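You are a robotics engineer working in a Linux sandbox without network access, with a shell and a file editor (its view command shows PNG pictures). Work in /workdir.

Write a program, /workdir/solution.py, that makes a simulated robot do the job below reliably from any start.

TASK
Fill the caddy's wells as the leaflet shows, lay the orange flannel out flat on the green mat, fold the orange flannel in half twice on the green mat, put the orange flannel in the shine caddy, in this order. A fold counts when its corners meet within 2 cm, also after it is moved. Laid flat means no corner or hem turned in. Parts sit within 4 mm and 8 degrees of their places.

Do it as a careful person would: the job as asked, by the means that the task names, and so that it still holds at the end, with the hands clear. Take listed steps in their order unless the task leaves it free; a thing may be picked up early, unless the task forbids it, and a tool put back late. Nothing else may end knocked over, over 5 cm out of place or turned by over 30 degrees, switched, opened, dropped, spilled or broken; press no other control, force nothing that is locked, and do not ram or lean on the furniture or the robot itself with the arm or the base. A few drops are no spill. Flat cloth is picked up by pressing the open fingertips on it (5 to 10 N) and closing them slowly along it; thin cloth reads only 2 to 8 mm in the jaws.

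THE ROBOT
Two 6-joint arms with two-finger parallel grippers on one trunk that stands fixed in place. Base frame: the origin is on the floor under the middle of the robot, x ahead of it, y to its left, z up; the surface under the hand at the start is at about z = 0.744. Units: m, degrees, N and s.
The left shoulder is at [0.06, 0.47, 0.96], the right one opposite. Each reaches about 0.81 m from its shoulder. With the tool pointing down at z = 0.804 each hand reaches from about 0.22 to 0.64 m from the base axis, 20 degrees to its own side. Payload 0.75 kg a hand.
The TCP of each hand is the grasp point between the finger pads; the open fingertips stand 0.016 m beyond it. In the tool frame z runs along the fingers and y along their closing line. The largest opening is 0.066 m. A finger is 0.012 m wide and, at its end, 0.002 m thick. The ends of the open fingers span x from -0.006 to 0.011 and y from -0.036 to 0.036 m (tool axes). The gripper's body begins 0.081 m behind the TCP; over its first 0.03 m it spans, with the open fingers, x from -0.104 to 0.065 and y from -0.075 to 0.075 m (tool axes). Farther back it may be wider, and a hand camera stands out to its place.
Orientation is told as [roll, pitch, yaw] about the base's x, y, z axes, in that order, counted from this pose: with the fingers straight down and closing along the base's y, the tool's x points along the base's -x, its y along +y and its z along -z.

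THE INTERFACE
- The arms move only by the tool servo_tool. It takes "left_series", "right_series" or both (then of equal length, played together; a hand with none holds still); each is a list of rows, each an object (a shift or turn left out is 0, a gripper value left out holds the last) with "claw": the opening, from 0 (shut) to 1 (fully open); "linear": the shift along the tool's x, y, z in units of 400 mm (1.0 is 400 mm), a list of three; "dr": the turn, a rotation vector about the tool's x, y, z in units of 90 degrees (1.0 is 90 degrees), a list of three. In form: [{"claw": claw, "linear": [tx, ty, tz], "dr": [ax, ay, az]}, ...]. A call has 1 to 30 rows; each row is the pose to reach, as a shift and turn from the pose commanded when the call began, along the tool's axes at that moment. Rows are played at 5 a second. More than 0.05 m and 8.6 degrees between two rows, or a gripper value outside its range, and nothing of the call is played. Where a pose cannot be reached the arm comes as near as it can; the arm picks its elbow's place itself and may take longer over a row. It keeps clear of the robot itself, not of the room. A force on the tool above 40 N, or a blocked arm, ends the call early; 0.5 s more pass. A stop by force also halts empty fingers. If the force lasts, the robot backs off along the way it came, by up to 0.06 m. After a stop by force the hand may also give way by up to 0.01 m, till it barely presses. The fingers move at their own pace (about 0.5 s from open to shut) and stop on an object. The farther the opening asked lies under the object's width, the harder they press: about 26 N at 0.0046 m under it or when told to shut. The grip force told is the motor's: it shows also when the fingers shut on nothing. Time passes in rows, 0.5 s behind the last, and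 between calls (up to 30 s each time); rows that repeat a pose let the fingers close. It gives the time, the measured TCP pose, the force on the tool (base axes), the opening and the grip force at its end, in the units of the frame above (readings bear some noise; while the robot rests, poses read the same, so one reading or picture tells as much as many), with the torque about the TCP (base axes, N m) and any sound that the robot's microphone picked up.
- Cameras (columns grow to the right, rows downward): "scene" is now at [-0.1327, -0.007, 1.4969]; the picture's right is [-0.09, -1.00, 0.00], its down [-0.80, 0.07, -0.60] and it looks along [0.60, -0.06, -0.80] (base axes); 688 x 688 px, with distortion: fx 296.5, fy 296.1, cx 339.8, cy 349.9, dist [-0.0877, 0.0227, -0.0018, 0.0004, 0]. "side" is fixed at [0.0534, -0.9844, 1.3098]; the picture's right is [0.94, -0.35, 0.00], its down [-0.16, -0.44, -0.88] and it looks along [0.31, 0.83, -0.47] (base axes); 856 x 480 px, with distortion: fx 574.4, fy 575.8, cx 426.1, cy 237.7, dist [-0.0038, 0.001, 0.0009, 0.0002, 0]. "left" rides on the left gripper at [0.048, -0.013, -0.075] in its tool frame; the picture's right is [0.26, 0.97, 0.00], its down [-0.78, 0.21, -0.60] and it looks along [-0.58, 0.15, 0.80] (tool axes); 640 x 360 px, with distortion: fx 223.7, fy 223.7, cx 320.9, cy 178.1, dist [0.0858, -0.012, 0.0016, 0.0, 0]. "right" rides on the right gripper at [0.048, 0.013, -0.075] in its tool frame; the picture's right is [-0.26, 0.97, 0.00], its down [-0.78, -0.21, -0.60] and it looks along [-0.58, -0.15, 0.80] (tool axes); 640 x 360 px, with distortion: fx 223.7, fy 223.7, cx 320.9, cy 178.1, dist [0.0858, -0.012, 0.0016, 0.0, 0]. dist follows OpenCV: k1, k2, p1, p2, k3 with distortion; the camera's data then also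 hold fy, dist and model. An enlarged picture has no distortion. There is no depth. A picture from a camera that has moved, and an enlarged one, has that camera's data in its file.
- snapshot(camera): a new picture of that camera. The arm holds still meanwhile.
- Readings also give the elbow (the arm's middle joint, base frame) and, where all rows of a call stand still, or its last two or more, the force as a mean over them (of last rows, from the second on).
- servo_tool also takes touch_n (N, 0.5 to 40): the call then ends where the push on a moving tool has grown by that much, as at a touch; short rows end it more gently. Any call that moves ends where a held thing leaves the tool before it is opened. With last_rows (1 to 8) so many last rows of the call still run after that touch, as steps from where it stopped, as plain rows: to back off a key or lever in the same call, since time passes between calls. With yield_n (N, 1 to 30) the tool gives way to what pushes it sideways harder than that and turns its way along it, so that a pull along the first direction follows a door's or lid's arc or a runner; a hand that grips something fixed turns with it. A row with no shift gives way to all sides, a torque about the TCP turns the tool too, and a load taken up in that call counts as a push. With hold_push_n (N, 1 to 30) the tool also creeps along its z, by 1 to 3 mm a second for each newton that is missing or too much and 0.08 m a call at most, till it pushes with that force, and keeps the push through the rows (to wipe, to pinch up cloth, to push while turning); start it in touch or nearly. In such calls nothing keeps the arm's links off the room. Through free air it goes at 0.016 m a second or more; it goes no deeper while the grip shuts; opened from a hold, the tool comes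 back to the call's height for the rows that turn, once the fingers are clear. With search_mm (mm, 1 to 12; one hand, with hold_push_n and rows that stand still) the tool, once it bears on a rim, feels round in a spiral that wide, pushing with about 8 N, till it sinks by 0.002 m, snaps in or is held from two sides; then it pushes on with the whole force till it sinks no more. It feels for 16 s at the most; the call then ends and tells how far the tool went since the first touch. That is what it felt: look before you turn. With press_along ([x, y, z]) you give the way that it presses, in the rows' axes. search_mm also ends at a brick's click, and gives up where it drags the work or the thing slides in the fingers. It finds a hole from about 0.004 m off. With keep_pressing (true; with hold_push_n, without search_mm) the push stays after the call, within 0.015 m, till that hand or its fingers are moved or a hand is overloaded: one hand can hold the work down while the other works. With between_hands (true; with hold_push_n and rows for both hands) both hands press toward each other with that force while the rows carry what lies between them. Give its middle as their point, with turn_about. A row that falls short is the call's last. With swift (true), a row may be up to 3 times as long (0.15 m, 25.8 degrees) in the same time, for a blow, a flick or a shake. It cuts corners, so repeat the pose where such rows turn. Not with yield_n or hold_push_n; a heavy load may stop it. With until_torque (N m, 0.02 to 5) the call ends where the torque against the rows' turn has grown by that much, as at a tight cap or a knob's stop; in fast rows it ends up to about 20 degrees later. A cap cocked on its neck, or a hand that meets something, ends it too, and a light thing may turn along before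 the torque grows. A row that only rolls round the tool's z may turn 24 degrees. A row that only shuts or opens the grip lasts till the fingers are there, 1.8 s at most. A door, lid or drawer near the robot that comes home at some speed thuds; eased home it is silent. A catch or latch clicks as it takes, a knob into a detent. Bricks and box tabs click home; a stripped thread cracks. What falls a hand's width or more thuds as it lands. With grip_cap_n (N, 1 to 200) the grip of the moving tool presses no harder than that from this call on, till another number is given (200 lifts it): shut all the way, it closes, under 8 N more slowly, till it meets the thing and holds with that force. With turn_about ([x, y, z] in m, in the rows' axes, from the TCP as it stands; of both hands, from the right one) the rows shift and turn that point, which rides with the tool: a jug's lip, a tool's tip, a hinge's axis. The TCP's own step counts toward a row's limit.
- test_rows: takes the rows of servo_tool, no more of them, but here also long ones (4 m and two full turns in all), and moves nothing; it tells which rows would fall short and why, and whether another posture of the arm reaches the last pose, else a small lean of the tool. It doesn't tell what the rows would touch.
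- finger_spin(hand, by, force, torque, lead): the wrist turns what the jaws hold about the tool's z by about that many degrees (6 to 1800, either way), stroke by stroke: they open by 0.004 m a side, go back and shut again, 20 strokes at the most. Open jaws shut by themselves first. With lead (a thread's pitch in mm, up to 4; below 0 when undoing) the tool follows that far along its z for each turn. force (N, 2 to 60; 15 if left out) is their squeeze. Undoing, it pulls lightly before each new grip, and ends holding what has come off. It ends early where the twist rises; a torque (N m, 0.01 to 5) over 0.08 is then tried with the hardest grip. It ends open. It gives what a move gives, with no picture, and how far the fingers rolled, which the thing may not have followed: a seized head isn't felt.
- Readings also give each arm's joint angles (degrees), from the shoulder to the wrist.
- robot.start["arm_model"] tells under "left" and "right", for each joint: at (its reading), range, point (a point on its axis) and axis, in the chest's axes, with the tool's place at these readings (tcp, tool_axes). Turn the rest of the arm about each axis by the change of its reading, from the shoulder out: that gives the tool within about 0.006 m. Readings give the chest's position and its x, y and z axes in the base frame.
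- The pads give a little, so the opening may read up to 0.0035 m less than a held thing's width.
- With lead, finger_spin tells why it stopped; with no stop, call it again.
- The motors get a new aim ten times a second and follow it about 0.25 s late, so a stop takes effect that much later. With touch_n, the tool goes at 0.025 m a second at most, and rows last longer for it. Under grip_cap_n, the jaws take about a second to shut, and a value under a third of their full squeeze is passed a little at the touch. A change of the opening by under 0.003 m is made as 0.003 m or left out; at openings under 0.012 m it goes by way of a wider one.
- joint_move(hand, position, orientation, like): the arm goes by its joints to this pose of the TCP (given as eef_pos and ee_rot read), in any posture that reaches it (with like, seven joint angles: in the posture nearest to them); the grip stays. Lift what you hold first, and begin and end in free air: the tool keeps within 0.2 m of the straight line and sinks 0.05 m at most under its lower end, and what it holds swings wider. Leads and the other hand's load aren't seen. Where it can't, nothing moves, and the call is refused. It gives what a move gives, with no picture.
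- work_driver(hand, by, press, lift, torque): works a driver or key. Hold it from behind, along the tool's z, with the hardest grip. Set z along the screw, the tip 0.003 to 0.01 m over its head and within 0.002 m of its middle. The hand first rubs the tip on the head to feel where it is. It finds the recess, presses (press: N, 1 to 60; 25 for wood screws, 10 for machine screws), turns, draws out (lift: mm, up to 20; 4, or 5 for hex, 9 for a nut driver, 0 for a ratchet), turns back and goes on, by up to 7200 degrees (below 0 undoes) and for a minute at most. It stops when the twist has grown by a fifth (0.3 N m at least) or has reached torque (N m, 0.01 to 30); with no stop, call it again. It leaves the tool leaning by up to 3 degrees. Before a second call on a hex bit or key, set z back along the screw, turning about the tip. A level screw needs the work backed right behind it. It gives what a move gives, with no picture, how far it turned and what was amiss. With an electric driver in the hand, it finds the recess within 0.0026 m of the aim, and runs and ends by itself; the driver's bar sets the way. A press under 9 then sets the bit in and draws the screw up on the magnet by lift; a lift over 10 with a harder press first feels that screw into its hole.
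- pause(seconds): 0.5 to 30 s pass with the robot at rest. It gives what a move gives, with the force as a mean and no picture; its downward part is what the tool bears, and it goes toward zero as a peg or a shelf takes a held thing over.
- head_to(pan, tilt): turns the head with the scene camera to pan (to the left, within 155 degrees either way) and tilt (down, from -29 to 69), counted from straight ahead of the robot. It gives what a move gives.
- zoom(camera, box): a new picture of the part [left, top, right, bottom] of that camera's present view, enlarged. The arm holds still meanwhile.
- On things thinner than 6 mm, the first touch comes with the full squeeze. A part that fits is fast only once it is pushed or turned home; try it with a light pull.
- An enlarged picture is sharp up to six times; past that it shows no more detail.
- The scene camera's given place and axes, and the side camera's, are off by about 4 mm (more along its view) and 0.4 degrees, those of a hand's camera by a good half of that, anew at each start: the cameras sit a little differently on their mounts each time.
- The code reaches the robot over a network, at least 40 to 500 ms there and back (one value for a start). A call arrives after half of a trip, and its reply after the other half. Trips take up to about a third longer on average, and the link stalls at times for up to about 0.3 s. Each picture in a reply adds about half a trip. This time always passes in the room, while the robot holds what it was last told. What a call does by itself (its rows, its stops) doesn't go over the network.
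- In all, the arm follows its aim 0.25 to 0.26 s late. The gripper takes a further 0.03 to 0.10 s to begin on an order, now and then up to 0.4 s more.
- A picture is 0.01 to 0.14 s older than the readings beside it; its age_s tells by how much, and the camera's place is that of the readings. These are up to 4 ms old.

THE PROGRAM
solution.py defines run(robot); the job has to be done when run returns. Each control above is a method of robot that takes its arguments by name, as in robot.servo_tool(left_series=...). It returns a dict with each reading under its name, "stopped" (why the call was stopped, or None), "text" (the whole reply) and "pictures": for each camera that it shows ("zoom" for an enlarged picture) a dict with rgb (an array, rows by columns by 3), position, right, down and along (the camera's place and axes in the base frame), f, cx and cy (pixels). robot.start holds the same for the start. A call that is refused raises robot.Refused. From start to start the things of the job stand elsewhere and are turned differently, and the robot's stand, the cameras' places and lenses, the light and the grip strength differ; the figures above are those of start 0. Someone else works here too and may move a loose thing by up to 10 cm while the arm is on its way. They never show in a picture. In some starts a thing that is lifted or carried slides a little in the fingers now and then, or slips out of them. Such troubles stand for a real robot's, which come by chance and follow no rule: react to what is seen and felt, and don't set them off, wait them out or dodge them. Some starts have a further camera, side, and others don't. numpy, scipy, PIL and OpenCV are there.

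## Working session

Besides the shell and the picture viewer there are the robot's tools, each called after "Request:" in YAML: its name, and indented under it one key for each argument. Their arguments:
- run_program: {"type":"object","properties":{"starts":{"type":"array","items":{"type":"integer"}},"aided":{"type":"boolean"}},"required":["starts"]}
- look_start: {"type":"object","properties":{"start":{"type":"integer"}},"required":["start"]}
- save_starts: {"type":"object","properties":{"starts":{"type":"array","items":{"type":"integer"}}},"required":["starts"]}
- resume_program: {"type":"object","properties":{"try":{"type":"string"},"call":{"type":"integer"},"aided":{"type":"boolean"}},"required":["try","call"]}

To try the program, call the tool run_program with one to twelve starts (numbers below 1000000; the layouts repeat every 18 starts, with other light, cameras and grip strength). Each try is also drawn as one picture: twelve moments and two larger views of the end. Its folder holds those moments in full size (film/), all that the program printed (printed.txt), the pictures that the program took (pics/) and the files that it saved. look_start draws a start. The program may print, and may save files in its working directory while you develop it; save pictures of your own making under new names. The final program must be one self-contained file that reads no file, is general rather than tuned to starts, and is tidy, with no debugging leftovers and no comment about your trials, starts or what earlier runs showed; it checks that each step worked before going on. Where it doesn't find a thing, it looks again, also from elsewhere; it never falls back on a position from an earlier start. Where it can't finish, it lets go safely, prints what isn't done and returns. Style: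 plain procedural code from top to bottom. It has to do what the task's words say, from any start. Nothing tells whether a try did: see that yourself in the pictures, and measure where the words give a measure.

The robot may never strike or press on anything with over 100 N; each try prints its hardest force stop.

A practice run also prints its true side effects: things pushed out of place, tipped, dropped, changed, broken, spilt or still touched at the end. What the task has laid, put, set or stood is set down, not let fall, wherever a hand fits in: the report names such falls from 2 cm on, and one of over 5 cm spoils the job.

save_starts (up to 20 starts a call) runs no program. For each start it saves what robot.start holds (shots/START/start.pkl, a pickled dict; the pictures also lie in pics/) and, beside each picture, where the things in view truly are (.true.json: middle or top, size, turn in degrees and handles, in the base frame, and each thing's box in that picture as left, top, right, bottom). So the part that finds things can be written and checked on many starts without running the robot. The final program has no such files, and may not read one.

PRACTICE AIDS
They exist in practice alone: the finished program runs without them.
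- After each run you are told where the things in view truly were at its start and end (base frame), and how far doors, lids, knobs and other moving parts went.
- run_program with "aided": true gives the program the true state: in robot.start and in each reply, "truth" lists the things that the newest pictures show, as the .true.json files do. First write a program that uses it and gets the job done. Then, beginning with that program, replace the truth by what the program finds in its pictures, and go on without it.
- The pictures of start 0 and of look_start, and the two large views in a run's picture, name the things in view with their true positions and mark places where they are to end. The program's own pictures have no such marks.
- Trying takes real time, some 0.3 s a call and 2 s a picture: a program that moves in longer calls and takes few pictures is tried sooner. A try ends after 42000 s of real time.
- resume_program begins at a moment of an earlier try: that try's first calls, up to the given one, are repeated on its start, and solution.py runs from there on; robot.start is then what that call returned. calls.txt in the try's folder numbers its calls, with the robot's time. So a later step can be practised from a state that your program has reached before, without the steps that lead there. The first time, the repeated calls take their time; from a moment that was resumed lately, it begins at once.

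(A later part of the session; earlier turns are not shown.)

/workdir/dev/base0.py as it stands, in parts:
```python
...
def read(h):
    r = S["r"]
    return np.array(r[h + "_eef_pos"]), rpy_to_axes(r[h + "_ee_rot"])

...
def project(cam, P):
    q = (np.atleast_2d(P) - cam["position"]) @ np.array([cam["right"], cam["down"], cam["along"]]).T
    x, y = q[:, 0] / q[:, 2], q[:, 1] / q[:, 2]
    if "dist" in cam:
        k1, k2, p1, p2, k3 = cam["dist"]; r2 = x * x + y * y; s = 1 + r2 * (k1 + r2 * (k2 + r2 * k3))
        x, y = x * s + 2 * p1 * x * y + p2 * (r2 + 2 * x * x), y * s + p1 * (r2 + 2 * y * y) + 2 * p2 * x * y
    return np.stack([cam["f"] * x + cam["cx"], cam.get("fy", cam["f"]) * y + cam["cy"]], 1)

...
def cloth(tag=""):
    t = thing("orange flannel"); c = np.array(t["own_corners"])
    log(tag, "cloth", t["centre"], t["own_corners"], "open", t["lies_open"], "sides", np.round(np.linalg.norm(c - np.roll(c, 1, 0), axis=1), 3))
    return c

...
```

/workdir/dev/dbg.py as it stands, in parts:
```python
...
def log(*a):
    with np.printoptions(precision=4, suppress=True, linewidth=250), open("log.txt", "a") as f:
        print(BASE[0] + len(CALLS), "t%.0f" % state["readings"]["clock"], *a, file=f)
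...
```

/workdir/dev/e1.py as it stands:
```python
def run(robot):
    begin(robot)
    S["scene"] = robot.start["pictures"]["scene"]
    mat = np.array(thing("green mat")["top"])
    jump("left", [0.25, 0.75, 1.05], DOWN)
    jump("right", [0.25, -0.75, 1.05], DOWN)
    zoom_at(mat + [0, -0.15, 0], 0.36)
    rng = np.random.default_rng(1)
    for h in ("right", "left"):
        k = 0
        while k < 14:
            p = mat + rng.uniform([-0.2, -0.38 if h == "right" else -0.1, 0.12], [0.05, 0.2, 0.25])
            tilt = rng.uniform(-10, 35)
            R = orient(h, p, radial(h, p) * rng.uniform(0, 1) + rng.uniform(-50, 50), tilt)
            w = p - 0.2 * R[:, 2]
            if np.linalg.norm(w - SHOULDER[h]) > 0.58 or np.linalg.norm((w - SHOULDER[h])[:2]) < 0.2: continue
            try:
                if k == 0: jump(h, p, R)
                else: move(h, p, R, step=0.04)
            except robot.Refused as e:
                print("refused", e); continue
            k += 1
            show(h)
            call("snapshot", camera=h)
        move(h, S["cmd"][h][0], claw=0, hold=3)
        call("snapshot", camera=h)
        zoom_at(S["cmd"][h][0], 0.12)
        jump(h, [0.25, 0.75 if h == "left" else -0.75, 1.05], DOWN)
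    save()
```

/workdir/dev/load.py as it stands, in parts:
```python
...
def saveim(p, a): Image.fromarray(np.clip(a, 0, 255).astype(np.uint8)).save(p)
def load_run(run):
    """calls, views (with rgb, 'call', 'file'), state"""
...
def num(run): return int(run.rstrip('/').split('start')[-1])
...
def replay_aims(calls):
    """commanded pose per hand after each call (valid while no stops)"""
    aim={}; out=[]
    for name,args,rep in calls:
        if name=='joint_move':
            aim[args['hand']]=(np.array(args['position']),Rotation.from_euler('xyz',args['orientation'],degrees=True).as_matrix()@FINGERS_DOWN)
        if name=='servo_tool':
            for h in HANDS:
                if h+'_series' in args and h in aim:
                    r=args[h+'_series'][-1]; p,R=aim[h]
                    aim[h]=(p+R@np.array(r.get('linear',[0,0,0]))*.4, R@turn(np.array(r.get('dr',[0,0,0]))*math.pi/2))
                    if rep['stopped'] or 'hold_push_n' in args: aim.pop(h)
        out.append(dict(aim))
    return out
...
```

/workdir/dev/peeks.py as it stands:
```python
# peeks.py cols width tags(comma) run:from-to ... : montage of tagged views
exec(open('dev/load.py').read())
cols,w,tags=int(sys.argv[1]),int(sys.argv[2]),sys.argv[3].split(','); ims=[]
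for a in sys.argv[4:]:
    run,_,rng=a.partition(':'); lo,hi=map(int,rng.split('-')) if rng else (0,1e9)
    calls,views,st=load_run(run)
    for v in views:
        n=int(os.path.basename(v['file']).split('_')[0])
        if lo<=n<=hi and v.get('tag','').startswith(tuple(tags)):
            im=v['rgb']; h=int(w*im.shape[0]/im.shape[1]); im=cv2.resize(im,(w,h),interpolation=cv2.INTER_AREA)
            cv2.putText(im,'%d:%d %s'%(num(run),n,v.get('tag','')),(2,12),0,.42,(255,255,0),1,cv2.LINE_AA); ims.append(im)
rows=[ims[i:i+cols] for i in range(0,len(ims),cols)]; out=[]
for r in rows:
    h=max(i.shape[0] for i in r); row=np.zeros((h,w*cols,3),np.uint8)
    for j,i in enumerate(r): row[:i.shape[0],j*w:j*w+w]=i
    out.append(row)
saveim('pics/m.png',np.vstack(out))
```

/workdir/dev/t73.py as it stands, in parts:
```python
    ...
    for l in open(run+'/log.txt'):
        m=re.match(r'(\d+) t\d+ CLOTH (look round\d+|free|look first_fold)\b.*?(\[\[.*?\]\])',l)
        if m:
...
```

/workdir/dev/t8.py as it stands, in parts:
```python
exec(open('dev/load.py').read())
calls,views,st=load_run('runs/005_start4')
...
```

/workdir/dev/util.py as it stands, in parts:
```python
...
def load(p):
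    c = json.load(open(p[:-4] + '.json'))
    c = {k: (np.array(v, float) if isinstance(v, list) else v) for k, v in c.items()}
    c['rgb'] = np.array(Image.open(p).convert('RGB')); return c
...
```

```bash
cd /workdir && grep -E "OPEN|STOPPED|STROKE|IRON|SLIDE|TURN|DRAW|HANG|CLOTH look round|SHORT" runs/109_start5/log.txt | sed 's/ top .*//' | awk '!(s==$0){print} {s=$0}' | cut -c1-230 | head -70
```

```text
241 t300 CLOTH look round0 A 0.421 S [157. 199. 229. 153.] G [24. 32. 36. 18.] N 65 [ 11.  17.  13.  18.  22. -24. 178.] 0.32 [[0.616, 0.38, 0.741], [0.583, 0.298, 0.741], [0.624, 0.305, 0.742], [0.514, 0.458, 0.741]]
241 t300 OPEN? 2 ['194', '150', '131', '122', '90', '90', '80', '65', '54', '50', '47', '38', '26', '22', '17', '4']
241 t300 DRAW left [0.5359 0.3302 0.745 ] 41 [ 0.33   -0.0127  0.774 ]
259 t331 CLOTH look round1 A 0.576 S [141. 154. 289. 292.] G [ 3.  9. 46. 17.] N 22 [  3.  13.  14.  -4.  -9.   8. 238.] 0.56 [[0.551, 0.083, 0.745], [0.333, -0.074, 0.745], [0.36, -0.073, 0.746], [0.302, 0.163, 0.745]]
259 t331 OPEN? 3 ['116', '94', '71', '59', '55', '46', '34', '27', '24', '15', '15', '7', '6']
259 t331 TURN left 18 18 248 [ 0.3032  0.1408  0.3273 -0.0555] span 0.202
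282 t373 CLOTH look round2 A 0.500 S [279. 175. 185. 158.] G [23.  7. 10. 18.] N 50 [ 15.  13.   9. -38.   8.  30. 198.] 0.46 [[0.499, 0.045, 0.745], [0.561, -0.101, 0.758], [0.575, -0.099, 0.745], [0.559, 0.155, 0.759]]
282 t373 OPEN? 3 ['109', '89', '87', '66', '61', '60', '39', '38', '36', '28', '27', '23', '6', '3']
282 t373 DRAW left [0.4597 0.1187 0.745 ] -62 [ 0.33   -0.0127  0.774 ]
300 t404 CLOTH look round3 A 0.476 S [171. 291. 138. 191.] G [31.  8. 12. 11.] N 85 [ 11.  13.  16.  -2.  -1.  -9. 149.] 0.46 [[0.409, 0.0, 0.745], [0.567, -0.033, 0.758], [0.57, -0.01, 0.747], [0.324, 0.081, 0.759]]
300 t404 OPEN? 3 ['217', '152', '147', '108', '97', '89', '84', '74', '58', '34', '25', '18', '7', '4', '4']
300 t404 TURN left 18 18 287 [ 0.3187  0.0661  0.4372 -0.1048] span 0.234
324 t454 CLOTH look round4 A 0.682 S [327. 241. 137. 201.] G [13.  2. 12. 18.] N 45 [  2.  19.  15.  -2.  -1.  -3. 206.] 0.62 [[0.47, -0.045, 0.754], [0.538, -0.108, 0.75], [0.347, 0.023, 0.75], [0.583, 0.153, 0.745]]
324 t454 OPEN? 3 ['101', '80', '70', '53', '35', '31', '20', '13', '1']
324 t454 TURN left 18 18 276 [0.5653 0.1568 0.3667 0.033 ] span 0.234
331 t470 STOPPED servo_tool stopped in row 14 (left hand): the force on the tool passed its limit at 40 N (the readings are from after the stop); the commanded pose is now the me
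333 t472 STOPPED servo_tool stopped in row 1 (left hand): the force on the tool passed its limit at 40 N (the readings are from after the stop); the commanded pose is now the mea
335 t475 STOPPED servo_tool stopped in row 2 (left hand): the force on the tool passed its limit at 40 N (the readings are from after the stop); the commanded pose is now the mea
337 t478 STOPPED servo_tool stopped in row 2 (left hand): the force on the tool passed its limit at 40 N (the readings are from after the stop); the commanded pose is now the mea
359 t514 CLOTH look round5 A 0.847 S [266. 243. 210. 307.] G [13.  1. 37.  4.] N 55 [ 11.   7.   6.   2.   0.   3. 191.] 0.8 [[0.405, 0.041, 0.745], [0.336, -0.093, 0.761], [0.609, -0.111, 0.749], [0.58, 0.155, 0.758]]
359 t514 OPEN? 11 ['71', '50', '32', '16', '7', '6', '3']
359 t514 TURN left 18 18 266 [ 0.3637 -0.1004  0.5903 -0.1134] span 0.228
388 t568 CLOTH look round6 A 1.022 S [276. 278. 275. 266.] G [ 4. 11. 11.  1.] N 7 [  3.   7.   6.   1.  -3.  -6. 268.] 0.97 [[0.307, 0.159, 0.745], [0.581, 0.152, 0.745], [0.574, -0.116, 0.757], [0.304, -0.102, 0.747]]
388 t568 OPEN? 16 ['6']
388 t568 SLIDE [ 0.4449  0.0203 -0.0244] [ 0.434   0.0271 -0.0022]
402 t587 CLOTH look round smooth A 1.030 S [275. 278. 278. 267.] G [ 3. 11.  9.  1.] N 7 [  4.   7.   6.   3.  -3.  -7. 271.] 0.97 [[0.294, 0.163, 0.745], [0.568, 0.163, 0.745], [0.568, -0.106, 0.758], [0.298, -0.101, 0.747]]
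402 t587 OPEN? 17 ['4']
402 t587 IRON [0.5692 0.1618 0.745 ] [ 0.5721 -0.1082  0.745 ] True
428 t631 CLOTH look round smooth A 1.022 S [279. 276. 277. 264.] G [ 5. 11. 10.  5.] N 7 [  4.   7.   5.   2.  -3.  -7. 270.] 0.96 [[0.3, 0.164, 0.745], [0.57, 0.161, 0.745], [0.562, -0.108, 0.76], [0.3, -0.098, 0.747]]
428 t631 OPEN? 15 ['4']
428 t631 STROKE right [ 0.3113 -0.1058  0.745 ] 91 True
452 t670 CLOTH look round smooth A 1.034 S [281. 276. 270. 277.] G [5. 7. 9. 6.] N 5 [  4.   4.   5.   3.   0.   0. 263.] 0.97 [[0.294, 0.158, 0.745], [0.568, 0.162, 0.745], [0.564, -0.108, 0.76], [0.301, -0.099, 0.746]]
452 t670 OPEN? 16 ['10']
452 t670 TURN left 18 18 268 [ 0.2963  0.1363  0.3054 -0.0891] span 0.228
```

```bash
cd /workdir && python3 dev/peeks.py 6 260 "look round" runs/109_start5:0-700 && python3 -c "
from PIL import Image; print(Image.open('/workdir/pics/m.png').size)"
```

```text
(1560, 520)
```

View /workdir/pics/m.png

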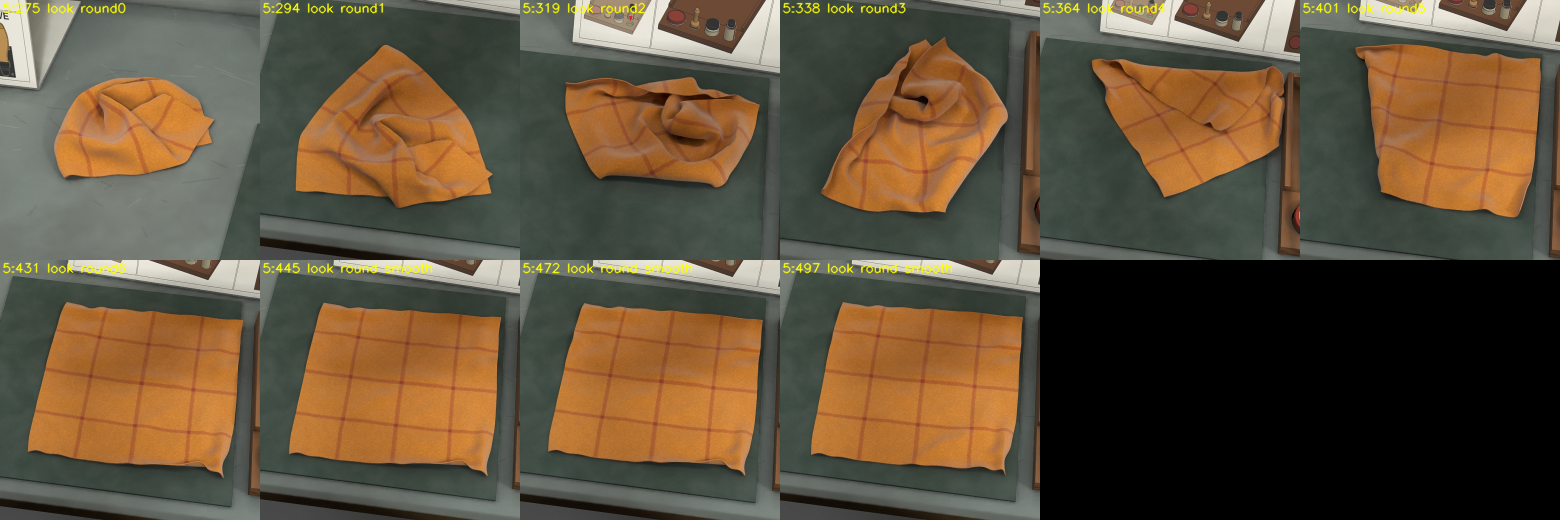

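```bash
cd /workdir && sed -n '/^324 t454 TURN/,/^345/p' runs/109_start5/log.txt | cut -c1-200 | head -24; python3 - <<'E'
import pickle,numpy as np
c,v,s=pickle.load(open('runs/109_start5/log.pkl','rb'))
for i in range(326,339):
    n,a,r=c[i]
    print(i+1,n,r['left_wrist_force'],r['right_wrist_force'],r['left_eef_pos'],r['left_joint angles'],r['left_grip_width'],r['right_grip_width'])
E
```

```text
324 t454 TURN left 18 18 276 [0.5653 0.1568 0.3667 0.033 ] span 0.234
330 t466    push left [0.5726 0.147  0.7478] miss [ 2.5 -0.8 -0.2] lean 10 Fz 9.5 w 0.0402 0.3
330 t466    push right [0.3723 0.0237 0.7484] miss [ 0.1 -0.9 -0.2] lean 22 Fz 10.1 w 0.0402 0.1
331 t470 STOPPED servo_tool stopped in row 14 (left hand): the force on the tool passed its limit at 40 N (the readings are from after the stop); the commanded pose is now the me
333 t472 STOPPED servo_tool stopped in row 1 (left hand): the force on the tool passed its limit at 40 N (the readings are from after the stop); the commanded pose is now the mea
335 t475 STOPPED servo_tool stopped in row 2 (left hand): the force on the tool passed its limit at 40 N (the readings are from after the stop); the commanded pose is now the mea
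337 t478 STOPPED servo_tool stopped in row 2 (left hand): the force on the tool passed its limit at 40 N (the readings are from after the stop); the commanded pose is now the mea
339 t480    shut left [0.5751 0.129  0.7474] miss [-4.  -1.9 -0.5] lean 10 Fz 13.9 w 0.0034 8.7
339 t480    shut right [0.3788 0.01   0.7478] miss [-4.1  1.9 -0.8] lean 22 Fz 13.6 w 0.0024 29.7
341 t482    up left [0.5776 0.1297 0.7634] miss [-1.6 -1.4 -4.6] lean 10 Fz -4.2 w 0.0034 8.6
341 t482    up right [0.3808 0.0089 0.7652] miss [-2.2  0.9 -3.5] lean 22 Fz -5.0 w 0.0024 28.5
341 t482 HEM ['0.0036', '0.0030']
346 t493 CLOTH free 0.51 [[0.399, 0.117, 0.745], [0.314, -0.089, 0.76], [0.483, -0.107, 0.87], [0.479, 0.151, 0.841]] top 0.87 sides [0.1295 0.2234 0.2024 0.2597]
346 t493 FREE [ 0.0495  0.1146  0.0023 -0.1134] flaw 0.027
350 t500 CLOTH free 0.53 [[0.4, 0.046, 0.745], [0.31, -0.089, 0.761], [0.495, -0.107, 0.859], [0.491, 0.151, 0.83]] top 0.859 sides [0.1629 0.163  0.2101 0.2597]
350 t500 FREE [ 0.0197  0.0658  0.0089 -0.1211] flaw 0.058
353 t506    swept left [0.5927 0.1443 0.7479] miss [-6.2  1.  -6. ] lean 18 Fz 7.6 w 0.0226 2.3
353 t506    swept right [ 0.5945 -0.0891  0.7489] miss [-4.1  1.8 -5. ] lean 27 Fz 5.2 w 0.0224 0.1
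359 t514 CLOTH look round5 A 0.847 S [266. 243. 210. 307.] G [13.  1. 37.  4.] N 55 [ 11.   7.   6.   2.   0.   3. 191.] 0.8 [[0.405, 0.041, 0.745], [0.336, -0.093, 0.761], [0.609, -0.111, 0.749], [0.
359 t514 MARK look round5
359 t514 OPEN? 11 ['71', '50', '32', '16', '7', '6', '3']
359 t514 OPEN? 11 ['71', '50', '32', '16', '7', '6', '3']
359 t514 TURN left 18 18 266 [ 0.3637 -0.1004  0.5903 -0.1134] span 0.228
368 t530    push left [ 0.3625 -0.0932  0.749 ] miss [-2.8 -2.4  0.1] lean 30 Fz 9.0 w 0.0402 0.1
327 servo_tool [1.5, -1.1, 3.5] [-4.8, -7.9, 2.9] [0.5626, 0.1426, 0.7648] [35.5, 61.6, 0.0, 45.6, -7.8, 67.0, -114.2] 0.0398 0.0403
328 servo_tool [-12.4, 8.8, 2.8] [6.7, 10.1, -4.0] [0.5636, 0.1425, 0.7648] [35.4, 62.1, 0.0, 44.6, -7.9, 67.7, -114.6] 0.0398 0.0403
329 servo_tool [-6.0, 5.9, 3.6] [1.3, 1.1, 3.0] [0.5658, 0.1416, 0.762] [35.4, 62.4, 0.0, 44.6, -8.1, 66.8, -114.5] 0.0398 0.0403
330 servo_tool [11.3, -7.7, 9.5] [-0.2, -1.6, 10.1] [0.5661, 0.1413, 0.7609] [35.2, 62.3, 0.0, 44.9, -7.2, 66.3, -114.2] 0.0402 0.0402
331 servo_tool [-6.9, 5.8, 0.7] [-3.4, -7.7, 1.1] [0.5704, 0.1212, 0.7679] [36.3, 68.3, 0.0, 31.3, -6.4, 74.4, -115.0] 0.0034 0.0024
332 servo_tool [-9.4, 6.7, 8.4] [-5.2, -6.6, 14.8] [0.5683, 0.1223, 0.7611] [36.3, 68.5, 0.0, 32.2, -6.2, 73.6, -114.9] 0.0034 0.0024
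333 servo_tool [-2.0, 2.2, 0.4] [-2.0, -3.5, 1.4] [0.5678, 0.1235, 0.7624] [36.3, 68.5, 0.0, 32.0, -6.4, 74.3, -114.9] 0.0034 0.0024
334 servo_tool [-17.6, 11.8, 9.7] [-3.9, -5.6, 14.0] [0.5683, 0.1231, 0.7613] [36.3, 68.6, 0.0, 32.0, -6.3, 73.9, -114.7] 0.0034 0.0024
335 servo_tool [4.3, -2.4, 0.3] [-1.1, -4.1, 0.6] [0.5712, 0.1207, 0.771] [36.3, 68.3, 0.0, 30.6, -6.3, 74.8, -114.7] 0.0034 0.0024
336 servo_tool [-8.9, 5.4, 14.8] [-6.1, -8.5, 15.3] [0.5687, 0.1228, 0.7606] [36.3, 68.5, 0.0, 32.3, -6.5, 73.5, -114.7] 0.0034 0.0024
337 servo_tool [-0.3, -0.5, 1.9] [-3.9, -7.0, 1.3] [0.5704, 0.1213, 0.7696] [36.4, 68.4, 0.0, 30.9, -6.5, 74.9, -114.7] 0.0034 0.0024
338 servo_tool [9.1, -7.5, 15.0] [-1.4, -2.5, 12.7] [0.5686, 0.1232, 0.7605] [36.4, 68.0, 0.0, 33.3, -6.7, 72.8, -114.7] 0.0034 0.0024
339 servo_tool [8.5, -5.0, 13.9] [-1.5, -1.7, 13.6] [0.5685, 0.1232, 0.7605] [36.4, 68.0, 0.0, 33.4, -6.7, 72.8, -114.7] 0.0034 0.0024
```

```bash
cd /workdir && for s in 1 3 7 9 12 14 20 22 24 31 35; do echo "== $s"; python3 - $s <<'E'
import sys,re,ast,numpy as np
L=open('runs/109_start%s/log.txt'%sys.argv[1]).read().splitlines()
last=max(i for i,l in enumerate(L) if ' TURN ' in l)
out=[]
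for l in L[last:]:
    if 'TAUT' in l: break
    m=re.match(r'(\d+) t\d+ CLOTH look round.*?(\[\[.*?\]\])',l)
    if m:
        c=np.array(ast.literal_eval(m.group(2)))*1000-[0,0,744]
        o=np.argsort(c[:,0]); near=o[:2][np.argsort(-c[o[:2],1])]; far=o[2:][np.argsort(-c[o[2:],1])]
        out.append('[F %d %d N %d %d len %d %d]'%(*c[far,2],*c[near,2],*np.linalg.norm((c[far]-c[near])[:,:2],axis=1)))
    for k in('SLIDE','IRON','STROKE'):
        if k in l: out.append(k+(l.split()[-1][0] if k=='IRON' else ''))
print(sum(' TURN ' in l for l in L),'turns',' '.join(out))
E
done
```

```text
== 1
1 turns [F 24 5 N 11 8 len 238 232] SLIDE [F 18 5 N 10 8 len 248 228] SLIDE [F 14 5 N 10 8 len 253 228] IRONF STROKE STROKE [F 1 7 N 10 8 len 258 267] STROKE [F 1 7 N 10 8 len 255 268]
== 3
1 turns [F 18 15 N 1 5 len 255 265] SLIDE [F 18 15 N 1 5 len 256 262] IRONT [F 21 12 N 1 5 len 251 262]
== 7
1 turns [F 7 12 N 6 3 len 215 268] SLIDE [F 7 12 N 6 4 len 218 265] SLIDE [F 8 12 N 6 3 len 216 270] STROKE [F 9 12 N 6 3 len 248 270] IRONF STROKE STROKE [F 1 8 N 6 4 len 265 269] STROKE [F 1 8 N 6 4 len 265 269]
== 9
2 turns [F 1 26 N 1 4 len 271 242] IRONT [F 1 25 N 1 4 len 270 261]
== 12
2 turns [F 18 8 N 1 19 len 260 206] SLIDE [F 17 15 N 2 18 len 261 262] SLIDE [F 18 15 N 2 17 len 262 255] IRONT [F 1 9 N 2 16 len 267 259] STROKE [F 1 8 N 3 3 len 269 265]
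== 14
4 turns [F 18 15 N 11 9 len 255 271] SLIDE [F 17 14 N 10 10 len 251 271] IRONF STROKE STROKE [F 13 15 N 10 10 len 261 270] SLIDE [F 13 5 N 10 9 len 265 275]
== 20
1 turns [F 27 3 N 9 5 len 250 272] SLIDE [F 27 1 N 8 5 len 248 275] IRONT [F 24 1 N 8 5 len 256 270]
== 22
2 turns [F 1 5 N -1 5 len 277 262] SLIDE [F 1 4 N 0 5 len 276 266] IRONF STROKE STROKE [F 1 1 N 1 5 len 275 258] STROKE [F 1 1 N 1 5 len 275 258]
== 24
1 turns [F 10 11 N 4 8 len 270 268] IRONT [F 1 6 N 5 8 len 269 267]
== 31
1 turns [F 17 9 N 9 5 len 239 265] STROKE [F 10 9 N 9 5 len 264 266] IRONT [F 5 1 N 9 5 len 266 266] STROKE [F 5 2 N 9 5 len 268 266] STROKE [F 5 3 N 9 5 len 270 269]
== 35
1 turns [F 11 12 N 7 8 len 266 264] IRONF STROKE STROKE [F 10 7 N 7 8 len 265 264] SLIDE [F 10 6 N 8 7 len 267 268]
```

```bash
cd /workdir && cat dev/load.py && cat > dev/t88.py <<'E'
# close-ups of a corner through the stages: t88.py tags run:cornerindex(L1..L4) ...
exec(open('dev/load.py').read())
import ast
rows=[]; S=150
for a in sys.argv[2:]:
    run,k=a.split(':'); k=int(k)-1
    calls,views,st=load_run(run)
    vs=[v for v in views if v.get('tag','').startswith('look') and 'orange flannel' in v['truth']]
    last=max(i for i,v in enumerate(vs) if v['tag'].startswith('look round'))
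    first=max(i for i,v in enumerate(vs) if re.match(r'look round\d',v['tag']))
    c=np.array(vs[last]['truth']['orange flannel']['own_corners'])
    o=np.argsort(c[:,0]); near=o[:2][np.argsort(-c[o[:2],1])]; far=o[2:][np.argsort(-c[o[2:],1])]
    i=[far[1],near[1],near[0],far[0]][k]; ims=[]
    off=np.r_[st['mat'][:2]-vs[last]['truth']['green mat']['top'][:2],0]
    for v in vs[first:]:
        if not v['tag'][5:].startswith(tuple(sys.argv[1].split(','))): continue
        p=np.array(v['truth']['orange flannel']['own_corners'][i])+off
        px=project(v,p); r=0.04*v['f']/np.linalg.norm(p-v['position'])
        M=np.array([[S/2/r,0,S/2-px[0]*S/2/r],[0,S/2/r,S*.35-px[1]*S/2/r]])
        im=cv2.warpAffine(v['rgb'],M,(S,S),flags=cv2.INTER_CUBIC); cv2.circle(im,(S//2,int(S*.35)),2,(0,255,255),-1)
        cv2.putText(im,'%d %s z%.0f'%(num(run),v['tag'][5:13],1000*p[2]-744),(2,10),0,.38,(255,255,0),1,cv2.LINE_AA); ims.append(im)
    rows.append(ims)
n=max(map(len,rows))
saveim('pics/m.png',np.vstack([np.hstack(r+[np.zeros((S,S,3),np.uint8)]*(n-len(r))) for r in rows]))
E
python3 dev/t88.py round,first,ironed,drawn,second,crimped,turned,stow runs/109_start3:4 runs/109_start9:1 runs/109_start20:4 runs/109_start14:4 runs/109_start12:2 runs/109_start35:2 runs/109_start31:2 runs/109_start1:2
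```

```text
import glob, pickle, json, os, sys
for _f in sorted(glob.glob('/workdir/dev/[1-8][0-9]_*.py')): exec(compile(open(_f).read(), _f, 'exec'))
from PIL import Image
np.set_printoptions(precision=4, suppress=True, linewidth=220)
def saveim(p, a): Image.fromarray(np.clip(a, 0, 255).astype(np.uint8)).save(p)
def load_run(run):
    """calls, views (with rgb, 'call', 'file'), state"""
    calls, views, st = pickle.load(open(run + '/log.pkl', 'rb'))
    fs = [f for f in sorted(glob.glob(run + '/pics/*.png'), key=lambda f: int(os.path.basename(f).split('_')[0])) if not os.path.basename(f).startswith('000')]
    out = []; fs = fs[len(fs) - len(views):]
    for (k, v), f in zip(views, fs):
        v = dict(v); v['rgb'] = np.array(Image.open(f).convert('RGB')); v['call'] = k; v['file'] = f; v.pop('colours', None); out.append(v)
    assert len(fs) == len(views), (len(fs), len(views))
    return calls, out, st
def truth_of(start):
    return {t['name']: t for t in json.load(open(f'/workdir/shots/{start % 18}/pics/000_scene.true.json'))['things']}
def num(run): return int(run.rstrip('/').split('start')[-1])
def tool_view(v):
    return placed(v, v['mount'][0], v['mount'][1])
def replay_aims(calls):
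    """commanded pose per hand after each call (valid while no stops)"""
    aim={}; out=[]
    for name,args,rep in calls:
        if name=='joint_move':
            aim[args['hand']]=(np.array(args['position']),Rotation.from_euler('xyz',args['orientation'],degrees=True).as_matrix()@FINGERS_DOWN)
        if name=='servo_tool':
            for h in HANDS:
                if h+'_series' in args and h in aim:
                    r=args[h+'_series'][-1]; p,R=aim[h]
                    aim[h]=(p+R@np.array(r.get('linear',[0,0,0]))*.4, R@turn(np.array(r.get('dr',[0,0,0]))*math.pi/2))
                    if rep['stopped'] or 'hold_push_n' in args: aim.pop(h)
        out.append(dict(aim))
    return out
def rep_pose(rep,h):
    return np.array(rep[h+'_eef_pos']),Rotation.from_euler('xyz',rep[h+'_ee_rot'],degrees=True).as_matrix()@FINGERS_DOWN
def jac(h,q):
    p,R=pose_of(h,q); J=np.zeros((6,6))
    for i in range(6):
        p2,R2=pose_of(h,q+np.eye(6)[i]*1e-5); J[:3,i]=(p2-p)/1e-5; J[3:,i]=turn_between(R,R2)/1e-5
    return J
```

View /workdir/pics/m.png

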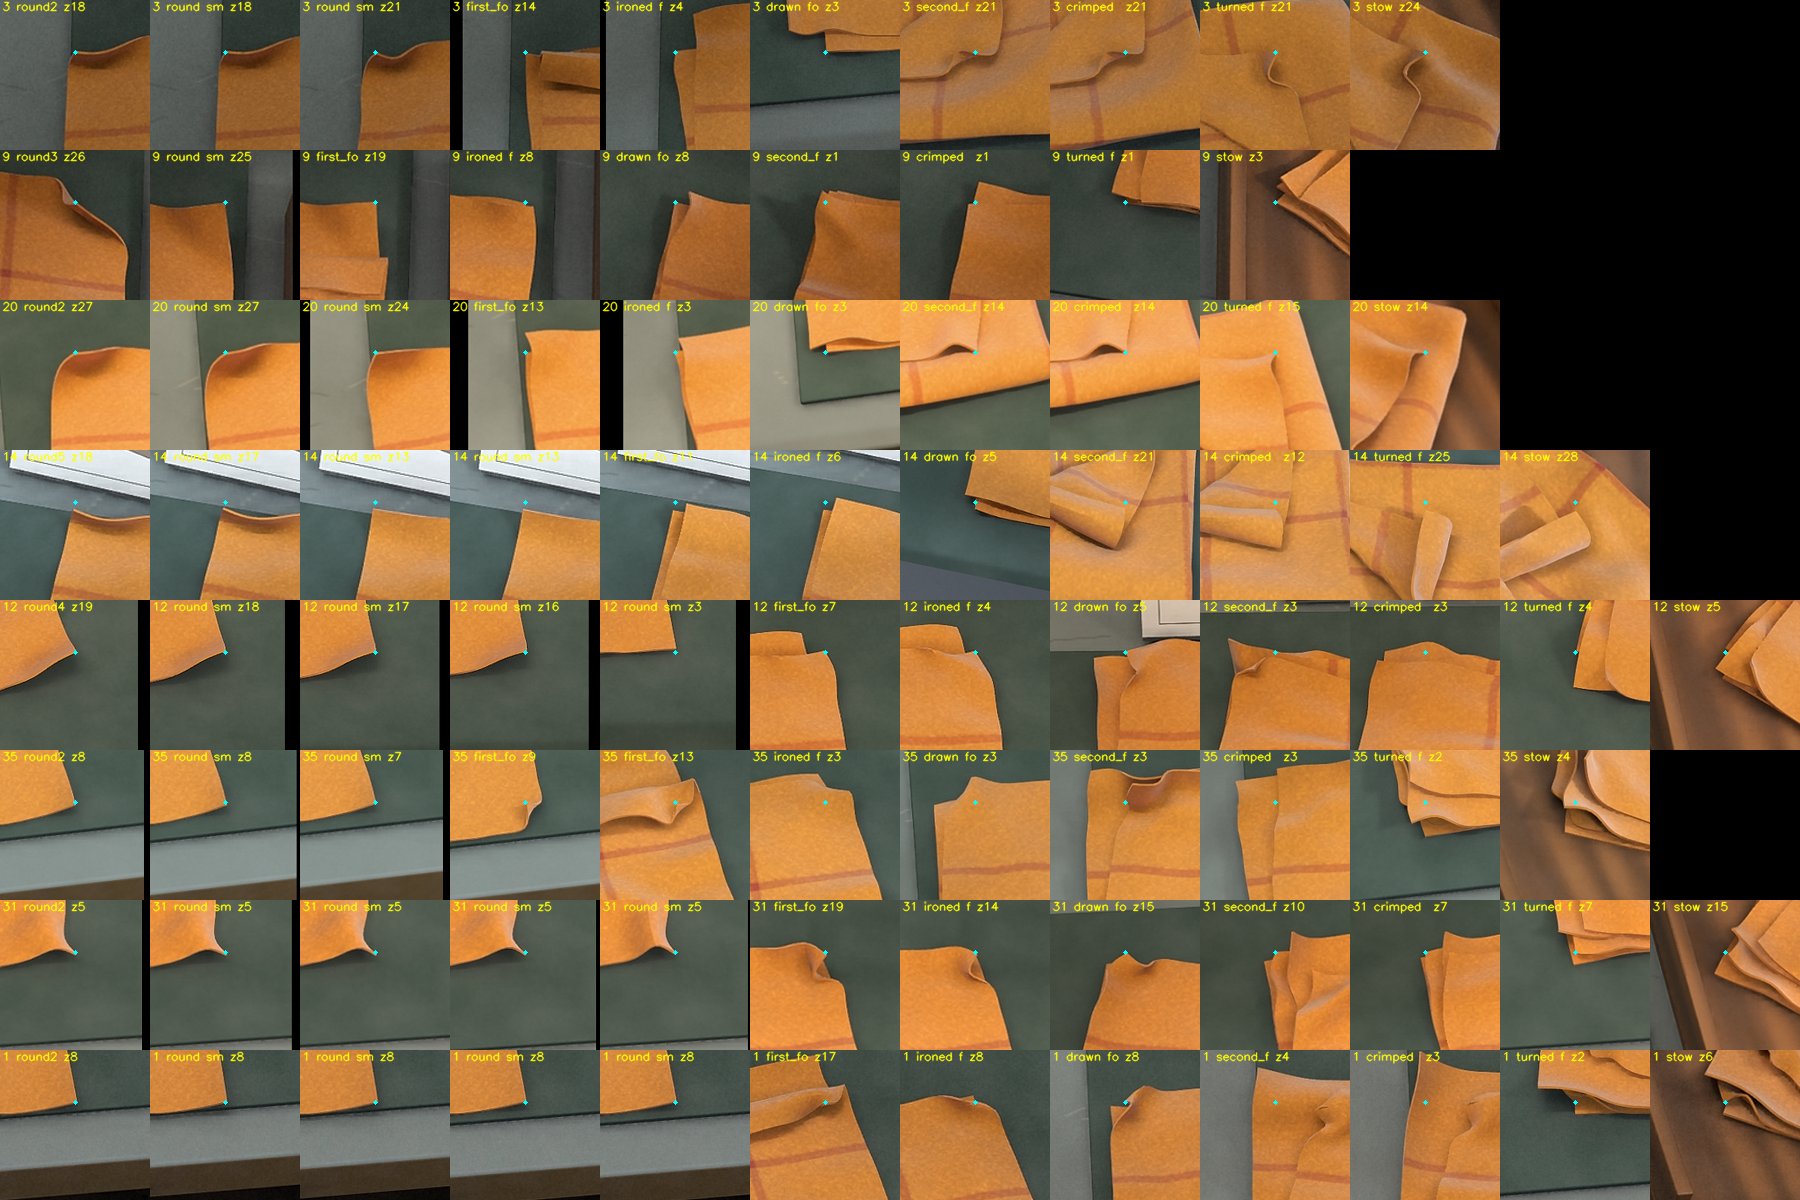

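```bash
cd /workdir && python3 dev/t82.py runs/109_start{7,9,24,31,12,35,1} | sed 's/ l\[.*//' | grep -v "laid\|taut"
```

```text
== runs/109_start7
     flat far L (564  23  1) R (552 -247  8) near L (300  50  6) R (283 -224  4)
 409 first_fold  L (  9  -2  3) A (526   8  1)  R (-18  -1 18) A (543 -265  7) 
 437 ironed      L (  7  -1  4) A (518  12  1)  R ( -7  -4 10) A (540 -261  4) 
 453 drawn       L ( -1   3  3) A (300  35  1)  R (  4  -7 10) A (569  43  5) 
 482 second_fold (531  55  3) (  2  -5  7) ( -2  -1 10) (-10 -12 15) max 20 
 510 crimped     (537  58  1) (  2  -4  5) ( -4   1  7) ( -6  -3 13) max 14 
 524 turned      (326  -7  2) (  5   2  5) (  0  -4  8) (  3  -7 13) max 13 
 545 stow        (480 -372  7) (  4  -1  8) ( -1  -6 10) ( -4 -10 16) max 14 
== runs/109_start9
     flat far L (573 167  1) R (559 -99 25) near L (303 167  1) R (298 -107  4)
 428 first_fold  L (-42  -5  6) A (531 177  1)  R (-50  -6  7) A (523 -93 19) 
 454 ironed      L (  2 -12  9) A (525 177  1)  R ( -8  -3 15) A (521 -98  8) 
 470 drawn       L ( 11   1 10) A (294  69  1)  R (  2  -6 15) A (569  65  8) 
 495 second_fold (538  73  1) (  3  -6  8) ( -4  -2 14) (-22   0 34) max 40 
 524 crimped     (533  76  1) (  4  -3  2) (  8   0  8) ( -8   3  8) max 16 
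 538 turned      (322  48  1) (  4   4  1) (  1   8  8) ( -3  -9  8) max 17 
 559 stow        (462 -163  3) (  8   0  6) (  8   0 14) ( -3 -10 12) max 16 
== runs/109_start24
     flat far L (589 126  1) R (574 -145  6) near L (320 134  5) R (307 -139  8)
 307 first_fold  L ( -4  -6 10) A (520 145  1)  R ( -1  -2  6) A (529 -129  6) 
 335 ironed      L ( -2  -5  8) A (511 146  1)  R ( -1  -2  3) A (524 -129  2) 
 350 drawn       L (  5  -3  8) A (300  68  1)  R (  2  -2  2) A (573  68  2) 
 375 second_fold (536  73  3) (  2  -1  4) ( -3 -16 15) (-13 -13 28) max 31 
 404 crimped     (531  68  2) (  3  -1  3) (  5 -13  4) (  2  -8 13) max 14 
 418 turned      (322  -3  3) (  2   2  3) ( 14   3  5) (  8  -1 15) max 14 
 437 stow        (459 -257  7) (  4   0  7) ( 18  -9 12) ( 11 -11 21) max 21 
== runs/109_start31
     flat far L (576  79  5) R (579 -192  3) near L (306  79  9) R (310 -189  5)
 425 first_fold  L (  9  -3  1) A (520  85  1)  R (-16   0 19) A (542 -186  1) 
 451 ironed      L ( 10  -2  1) A (512  87  1)  R (-12   2 14) A (540 -188  1) 
 466 drawn       L (  5   9  1) A (310  68  1)  R ( -5 -11 15) A (583  26  1) 
 490 second_fold (522  38  1) ( -1  -7 10) (  2 -16 22) (-14 -25 10) max 30 
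 517 crimped     (520  40  1) ( -1  -4  7) (  8 -14 13) ( -6 -16 11) max 20 
 531 turned      (309 -24  1) (  3  -1  7) ( 13   7 13) ( 14  -6 11) max 19 
 552 stow        (460 -306  3) (  3  -5 15) ( 20 -12 16) ( 12 -23 14) max 28 
== runs/109_start12
     flat far L (537  95  1) R (552 -177  8) near L (268  79  3) R (287 -190  3)
 425 first_fold  L (  6 -13 17) A (513  92  1)  R (-12 -11  7) A (541 -178  7) 
 451 ironed      L (  7 -14 17) A (510  91  1)  R (-16  -7  4) A (543 -181  4) 
 466 drawn       L ( 14   4 16) A (293  45  1)  R (  5 -16  5) A (563  61  6) 
 495 second_fold (536  60  1) (  7 -19  3) (  1   4 20) (-22 -10 22) max 36 
 524 crimped     (535  50  1) (  4 -16  3) (  5   5  3) (-13   7 16) max 31 
 538 turned      (332 -19  1) ( 17   3  4) ( -4   5  1) ( -9 -12 15) max 32 
 559 stow        (418 -328  3) ( 16  -3  5) (  4   4  6) ( -8  -7 22) max 30 
== runs/109_start35
     flat far L (584  36 10) R (591 -226  6) near L (317  43  8) R (323 -230  7)
 363 first_fold  L (-254  -4 10) A (573  45 10)  R (-260   7  9) A (590 -219  5) 
 398 first_fold  L (-20 -16 21) A (485  42  6)  R (-52   3 13) A (513 -226  2) 
 424 ironed      L ( 16 -10  2) A (480  48  2)  R (-22   0  3) A (511 -225  1) 
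 440 drawn       L ( 12  14  1) A (324  33  1)  R ( -2 -22  3) A (598  33  1) 
 468 second_fold (506  48  1) ( -3 -20  3) (  9  -4 16) (-16 -25 32) max 43 
 497 crimped     (503  50  1) ( -2 -21  3) (  8  -1 10) (  9 -24 17) max 30 
 511 turned      (348 -34  1) ( 21  -3  2) (  1   6 15) ( 23   5 21) max 31 
 532 stow        (484 -388  3) ( 16 -11  4) (  3   3 19) ( 22 -10 31) max 37 
== runs/109_start1
     flat far L (578  13  1) R (587 -242  7) near L (324  42 10) R (319 -231  8)
 391 first_fold  L ( -4  -2 32) A (481  18  1)  R (-43   5 17) A (540 -234  6) 
 417 ironed      L ( 37   8  1) A (471  21  1)  R ( -8   1  8) A (535 -234  4) 
 433 drawn       L ( -4  37  1) A (335   1  1)  R ( -2  -8  8) A (594  33  4) 
 462 second_fold (522  42  2) ( -1  -7  4) ( 16   1 12) (-19 -38 18) max 53 
 489 crimped     (519  43  1) ( -1  -7  3) ( 19  -6 20) (-16 -37 17) max 47 
 503 turned      (359 -33  1) (  7  -1  2) (  6  19 20) ( 39 -13 17) max 46 
 524 stow        (492 -381  6) (  7  -3  6) ( 15   9 20) ( 32 -34 19) max 48 
```

```bash
cd /workdir && python3 dev/t82.py runs/108_start* | sed 's/ l\[.*//' | grep "==\|ironed\|drawn\|second\|crimped\|stow"
```

```text
== runs/108_start1
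 347 ironed      L (  3  -1  7) A (528  37  6)  R ( -2   5 11) A (531 -240  7) 
 363 drawn       L ( -1   1  7) A (333  39  5)  R ( -5  -2 11) A (605  35  7) 
 392 second_fold (503  66  4) ( -4  -3  9) ( -4  -6 15) (-22 -18  9) max 29 
 420 crimped     (504  63  2) ( -3  -2  7) ( -5  -2 10) (-17 -10  8) max 21 
== runs/108_start12
 419 ironed      L (  0   2 10) A (536  60  4)  R (-18  26  2) A (531 -215  9) 
 434 drawn       L ( -4  -2 11) A (303  58  6)  R (-26 -18  2) A (572  55  9) 
 459 second_fold (529  68  5) (-26 -22  2) (  7   0 10) (-33  -7 26) max 44 
 487 crimped     (526  61  3) (-26 -23  3) (  8   3  3) (-12  15 11) max 43 
== runs/108_start14
== runs/108_start16
== runs/108_start20
 324 ironed      L (  0   3  4) A (508  20  2)  R (  1   2  6) A (526 -252  3) 
 339 drawn       L ( -2   0  4) A (298  39  2)  R ( -2   2  6) A (567  34  3) 
 368 second_fold (524  47  1) ( -1   1  5) (  1   1 10) (-19   5 12) max 23 
 398 crimped     (524  42  1) ( -1   2  3) (  1   3 10) (-15  11  8) max 20 
== runs/108_start24
 318 ironed      L (-22   5 18) A (525 140  7)  R (  8   9  9) A (512 -132  3) 
 333 drawn       L ( -6 -22 18) A (307  66  8)  R ( -8   7  9) A (577  56  3) 
 357 second_fold (528  71  1) (-16  17  5) (  5  -3  1) (-36  12 10) max 45 
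 387 crimped     (528  74  1) (-16  17  3) (  5  -3  2) (-30  15  5) max 39 
== runs/108_start26
 432 ironed      L ( -3   3  3) A (538 132  1)  R (  9   2 12) A (509 -141  1) 
 447 drawn       L ( -4  -5  3) A (301  62  1)  R ( -3   8 13) A (573  43  1) 
 472 second_fold (539  52  1) ( -3  10  9) ( -2  10 11) (-30  13 13) max 35 
 502 crimped     (541  50  1) ( -2  10  7) ( -3  10  8) (-16  15 11) max 24 
== runs/108_start3
 332 ironed      L ( 23  -1  7) A (501  80 11)  R ( -1  -3 10) A (524 -193  1) 
 347 drawn       L (  6  23 11) A (289  34 11)  R (  4  -1 10) A (563  38  1) 
 376 second_fold (520  41  1) (  4   0  6) ( 10   6 12) ( -8 -23 20) max 35 
 406 crimped     (511  38  1) (  5   1  6) (  9   8  6) (  7 -22 13) max 31 
== runs/108_start31
== runs/108_start5
 351 ironed      L ( 29   2  1) A (493 155  2)  R (  2  -1 11) A (528 -116  1) 
 366 drawn       L (  3  28  1) A (296  48  3)  R (  2   1 11) A (569  44  1) 
 391 second_fold (521  49  1) (  2   3  6) (  7   3 16) (  0 -37 15) max 41 
 421 crimped     (521  45  1) (  4   3  5) (  8   3 13) (  6 -28 13) max 32 
== runs/108_start7
 356 ironed      L ( 25  -8  1) A (531  37  1)  R ( 15   6 12) A (529 -238  3) 
 372 drawn       L ( 10  29  0) A (300  17  1)  R ( -6  15 12) A (575  18  3) 
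 397 second_fold (527  13  2) ( -4  21  7) (  7  16 22) (-103 -101 10) max 161 
 427 crimped     (527  14  1) ( -3  21  7) ( 12  22  3) (-95 -103  9) max 165 
== runs/108_start9
 379 ironed      L (-20  -8 16) A (524 174  1)  R ( -2   2 14) A (516 -101 10) 
 395 drawn       L (  7 -21 16) A (299  63  1)  R ( -2  -1 14) A (574  51 10) 
 420 second_fold (530  60  6) ( -1   0  9) (  1  -8 14) (-17   3 13) max 21 
 450 crimped     (530  58  2) ( -1   1  3) (  5  -3  4) ( -5   2 11) max 13 
```

```bash
cd /workdir && cat > dev/t89.py <<'E'
# fold 1 budget: true far corners when taut, estimates, hands when laid, B after ironing
import sys,re,ast,numpy as np
np.set_printoptions(precision=0,suppress=True,linewidth=200)
I=lambda a:'('+' '.join('%3.0f'%v for v in np.ravel(a))+')'
for run in sys.argv[1:]:
    d={}; 
    for l in open(run+'/log.txt'):
        m=re.match(r'\d+ t\d+ +(laid|shut|push|up) (left|right) \[(.*?)\]',l)
        if m and 'first_fold_ok' not in d: d[m.group(1)+m.group(2)[0]]=np.array(m.group(3).split(),float)*1000
        m=re.search(r'TAUT before \[(.*?)\] after \[(.*?)\]',l)
        if m: d['before'],d['after']=(np.array(m.group(k).split(),float)*1000 for k in(1,2))
        m=re.search(r'FOLD LINE \[(.*?)\] lengths \[(.*?)\]',l)
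        if m: d['line'],d['len']=np.array(m.group(1).split(),float)*1000,np.array(m.group(2).split(),float)
        m=re.search(r"HEM \['(.*)', '(.*)'\]",l)
        if m: d['th']=[float(m.group(1))*1e4,float(m.group(2))*1e4]
        m=re.match(r'(\d+) t\d+ CLOTH (look )?([a-z_]+)(.*?)(\[\[.*?\]\])',l)
        if not m: continue
        c=np.array(ast.literal_eval(m.group(5)))*1000-[0,0,744]; tag=m.group(3)
        if tag=='round':
            o=np.argsort(c[:,0]); near=o[:2][np.argsort(-c[o[:2],1])]; far=o[2:][np.argsort(-c[o[2:],1])]
        if tag=='free' or 'near' not in dir(): continue
        d[tag]=(c[far],c[near])
        if tag=='first_fold' and 'laid' in d: d['first_fold_ok']=1
        if tag=='ironed': break
    if 'ironed' not in d: continue
    A0,B0=d['round']; At,_=d['taut']; Al,_=d['laid']; Ai,Bi=d['ironed']
    est=d['after'][0]+np.array([-1,1])*.135*d['after'][2]; est0=d['before'][0]+np.array([-1,1])*.135*d['before'][2]
    hands=np.array([d['laidl'][0],d['laidr'][0]])
    depth=270-(At[:,0]-275)
    print(run[5:].replace('_start','/').ljust(6),'zA',I(A0[:,2]),'zB',I(B0[:,2]),'len',I(A0[:,0]-B0[:,0]),'th',I(d['th']),'At',I(At[:,0]),'est-',I(est-At[:,0]),'est0-',I(est0-A0[:,0]),'L',I(d['len']),'hand-At',I(hands-At[:,0]),'Amove',I(Al[:,0]-At[:,0]),I(Ai[:,0]-Al[:,0]),'err',I((Bi-Ai)[:,0]))
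E
python3 dev/t89.py runs/108_start* runs/109_start*
```

```text
108/1  zA ( 23  14) zB (  8   5) len (246 266) th ( 25  27) At (506 514) est- ( 17  15) est0- ( 28  14) L (117 116) hand-At ( -1  -7) Amove ( 12  12) ( 10   5) err (  3  -2)
108/12 zA ( 15  12) zB (  1  15) len (265 263) th ( 29  21) At (518 519) est- ( 10   9) est0- ( 11   9) L (118 115) hand-At (-11 -17) Amove ( 10  14) (  8  -2) err (  0 -18)
108/20 zA ( 23  13) zB (  9   6) len (255 266) th ( 26  28) At (500 515) est- ( 24  11) est0- ( 26  14) L (112 116) hand-At ( -4 -10) Amove (  2  12) (  6  -1) err (  0   1)
108/24 zA ( 10  11) zB (  3   1) len (271 273) th ( 29  29) At (516 524) est- ( -7   3) est0- (-10   3) L (102 107) hand-At (-38 -38) Amove ( 13 -13) ( -4   1) err (-22   8)
108/26 zA (  5   3) zB (  3   1) len (269 275) th ( 24  30) At (535 524) est- (  5  -2) est0- (  5  -3) L (125 111) hand-At (-12 -31) Amove ( 11 -11) ( -8  -4) err ( -3   9)
108/3  zA ( 17  10) zB (  1   3) len (257 271) th ( 30  28) At (505 517) est- ( 18  10) est0- ( 19  10) L (116 116) hand-At (  0 -14) Amove (  1   8) ( -5  -1) err ( 23  -1)
108/5  zA ( 20  13) zB (  9   4) len (239 265) th ( 24  28) At (485 514) est- ( 28  17) est0- ( 25  16) L (108 117) hand-At (  5  -7) Amove ( 26  10) (-18   4) err ( 29   2)
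108/7  zA (  1  13) zB (  3   1) len (273 267) th ( 27  28) At (524 521) est- (  1   7) est0- (  2   8) L (113 117) hand-At (-25 -14) Amove (  9  -3) ( -2  11) err ( 25  15)
108/9  zA (  1  13) zB (  2   1) len (270 268) th ( 28  28) At (524 520) est- (  3   9) est0- (  2  10) L (112 109) hand-At (-27 -28) Amove (  4  -3) ( -4  -1) err (-20  -2)
109/1  zA (  1   7) zB ( 10   8) len (254 268) th ( 31  28) At (494 519) est- ( 18   6) est0- ( 21   4) L ( 98 115) hand-At (-20 -10) Amove (-12  21) (-11  -5) err ( 37  -8)
109/12 zA (  1   8) zB (  3   3) len (269 265) th ( 28  21) At (522 523) est- (  5   7) est0- (  4   6) L (108 112) hand-At (-28 -18) Amove (-10  18) ( -2   2) err (  7 -16)
109/14 zA ( 13   5) zB ( 10   9) len (265 275) th ( 21  27) At (509 512) est- (  4  -6) est0- (  3  -5) L (115 110) hand-At (-20 -33) Amove ( -5  11) ( -6  -1) err (  7 -14)
109/20 zA ( 24   1) zB (  8   5) len (256 270) th ( 21  28) At (505 517) est- ( 20   5) est0- ( 21   6) L (110 113) hand-At ( -6 -14) Amove ( -5  13) (  2  -1) err (  9   0)
109/22 zA (  1   1) zB (  1   5) len (275 258) th ( 24  24) At (521 517) est- (  3   1) est0- (  3   2) L (107 112) hand-At (-27 -17) Amove ( -4  12) (-12   7) err ( 13 -15)
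109/24 zA (  1   6) zB (  5   8) len (269 267) th ( 26  27) At (516 528) est- ( -5  -0) est0- ( -6  -1) L ( 98 108) hand-At (-42 -36) Amove (  4  -1) ( -9  -3) err ( -2  -1)
109/3  zA ( 21  12) zB (  1   5) len (251 262) th ( 28  27) At (499 513) est- ( 23  14) est0- ( 24  15) L (111 114) hand-At (  1  -9) Amove (  3  18) ( -3   1) err ( 21 -10)
109/31 zA (  5   3) zB (  9   5) len (270 269) th ( 26  92) At (526 529) est- (  0  -2) est0- (  2  -1) L (111 117) hand-At (-28 -19) Amove ( -6  12) ( -8  -1) err ( 10 -12)
109/35 zA ( 10   6) zB (  8   7) len (267 268) th ( 30  28) At (492 500) est- ( 23  16) est0- ( 11  15) L ( 98 103) hand-At (-17 -18) Amove (-10  13) ( -2  -2) err ( 16 -22)
109/7  zA (  1   8) zB (  6   4) len (264 269) th ( 21  29) At (535 526) est- (  0   3) est0- (  1   4) L (124 114) hand-At (-10 -20) Amove ( -4  16) (-13  -2) err (  7  -7)
109/9  zA (  1  25) zB (  1   4) len (270 261) th ( 29  23) At (525 519) est- (  1  12) est0- (  2  12) L (107 108) hand-At (-32 -25) Amove (  6   7) ( -6  -5) err (  2  -8)
```

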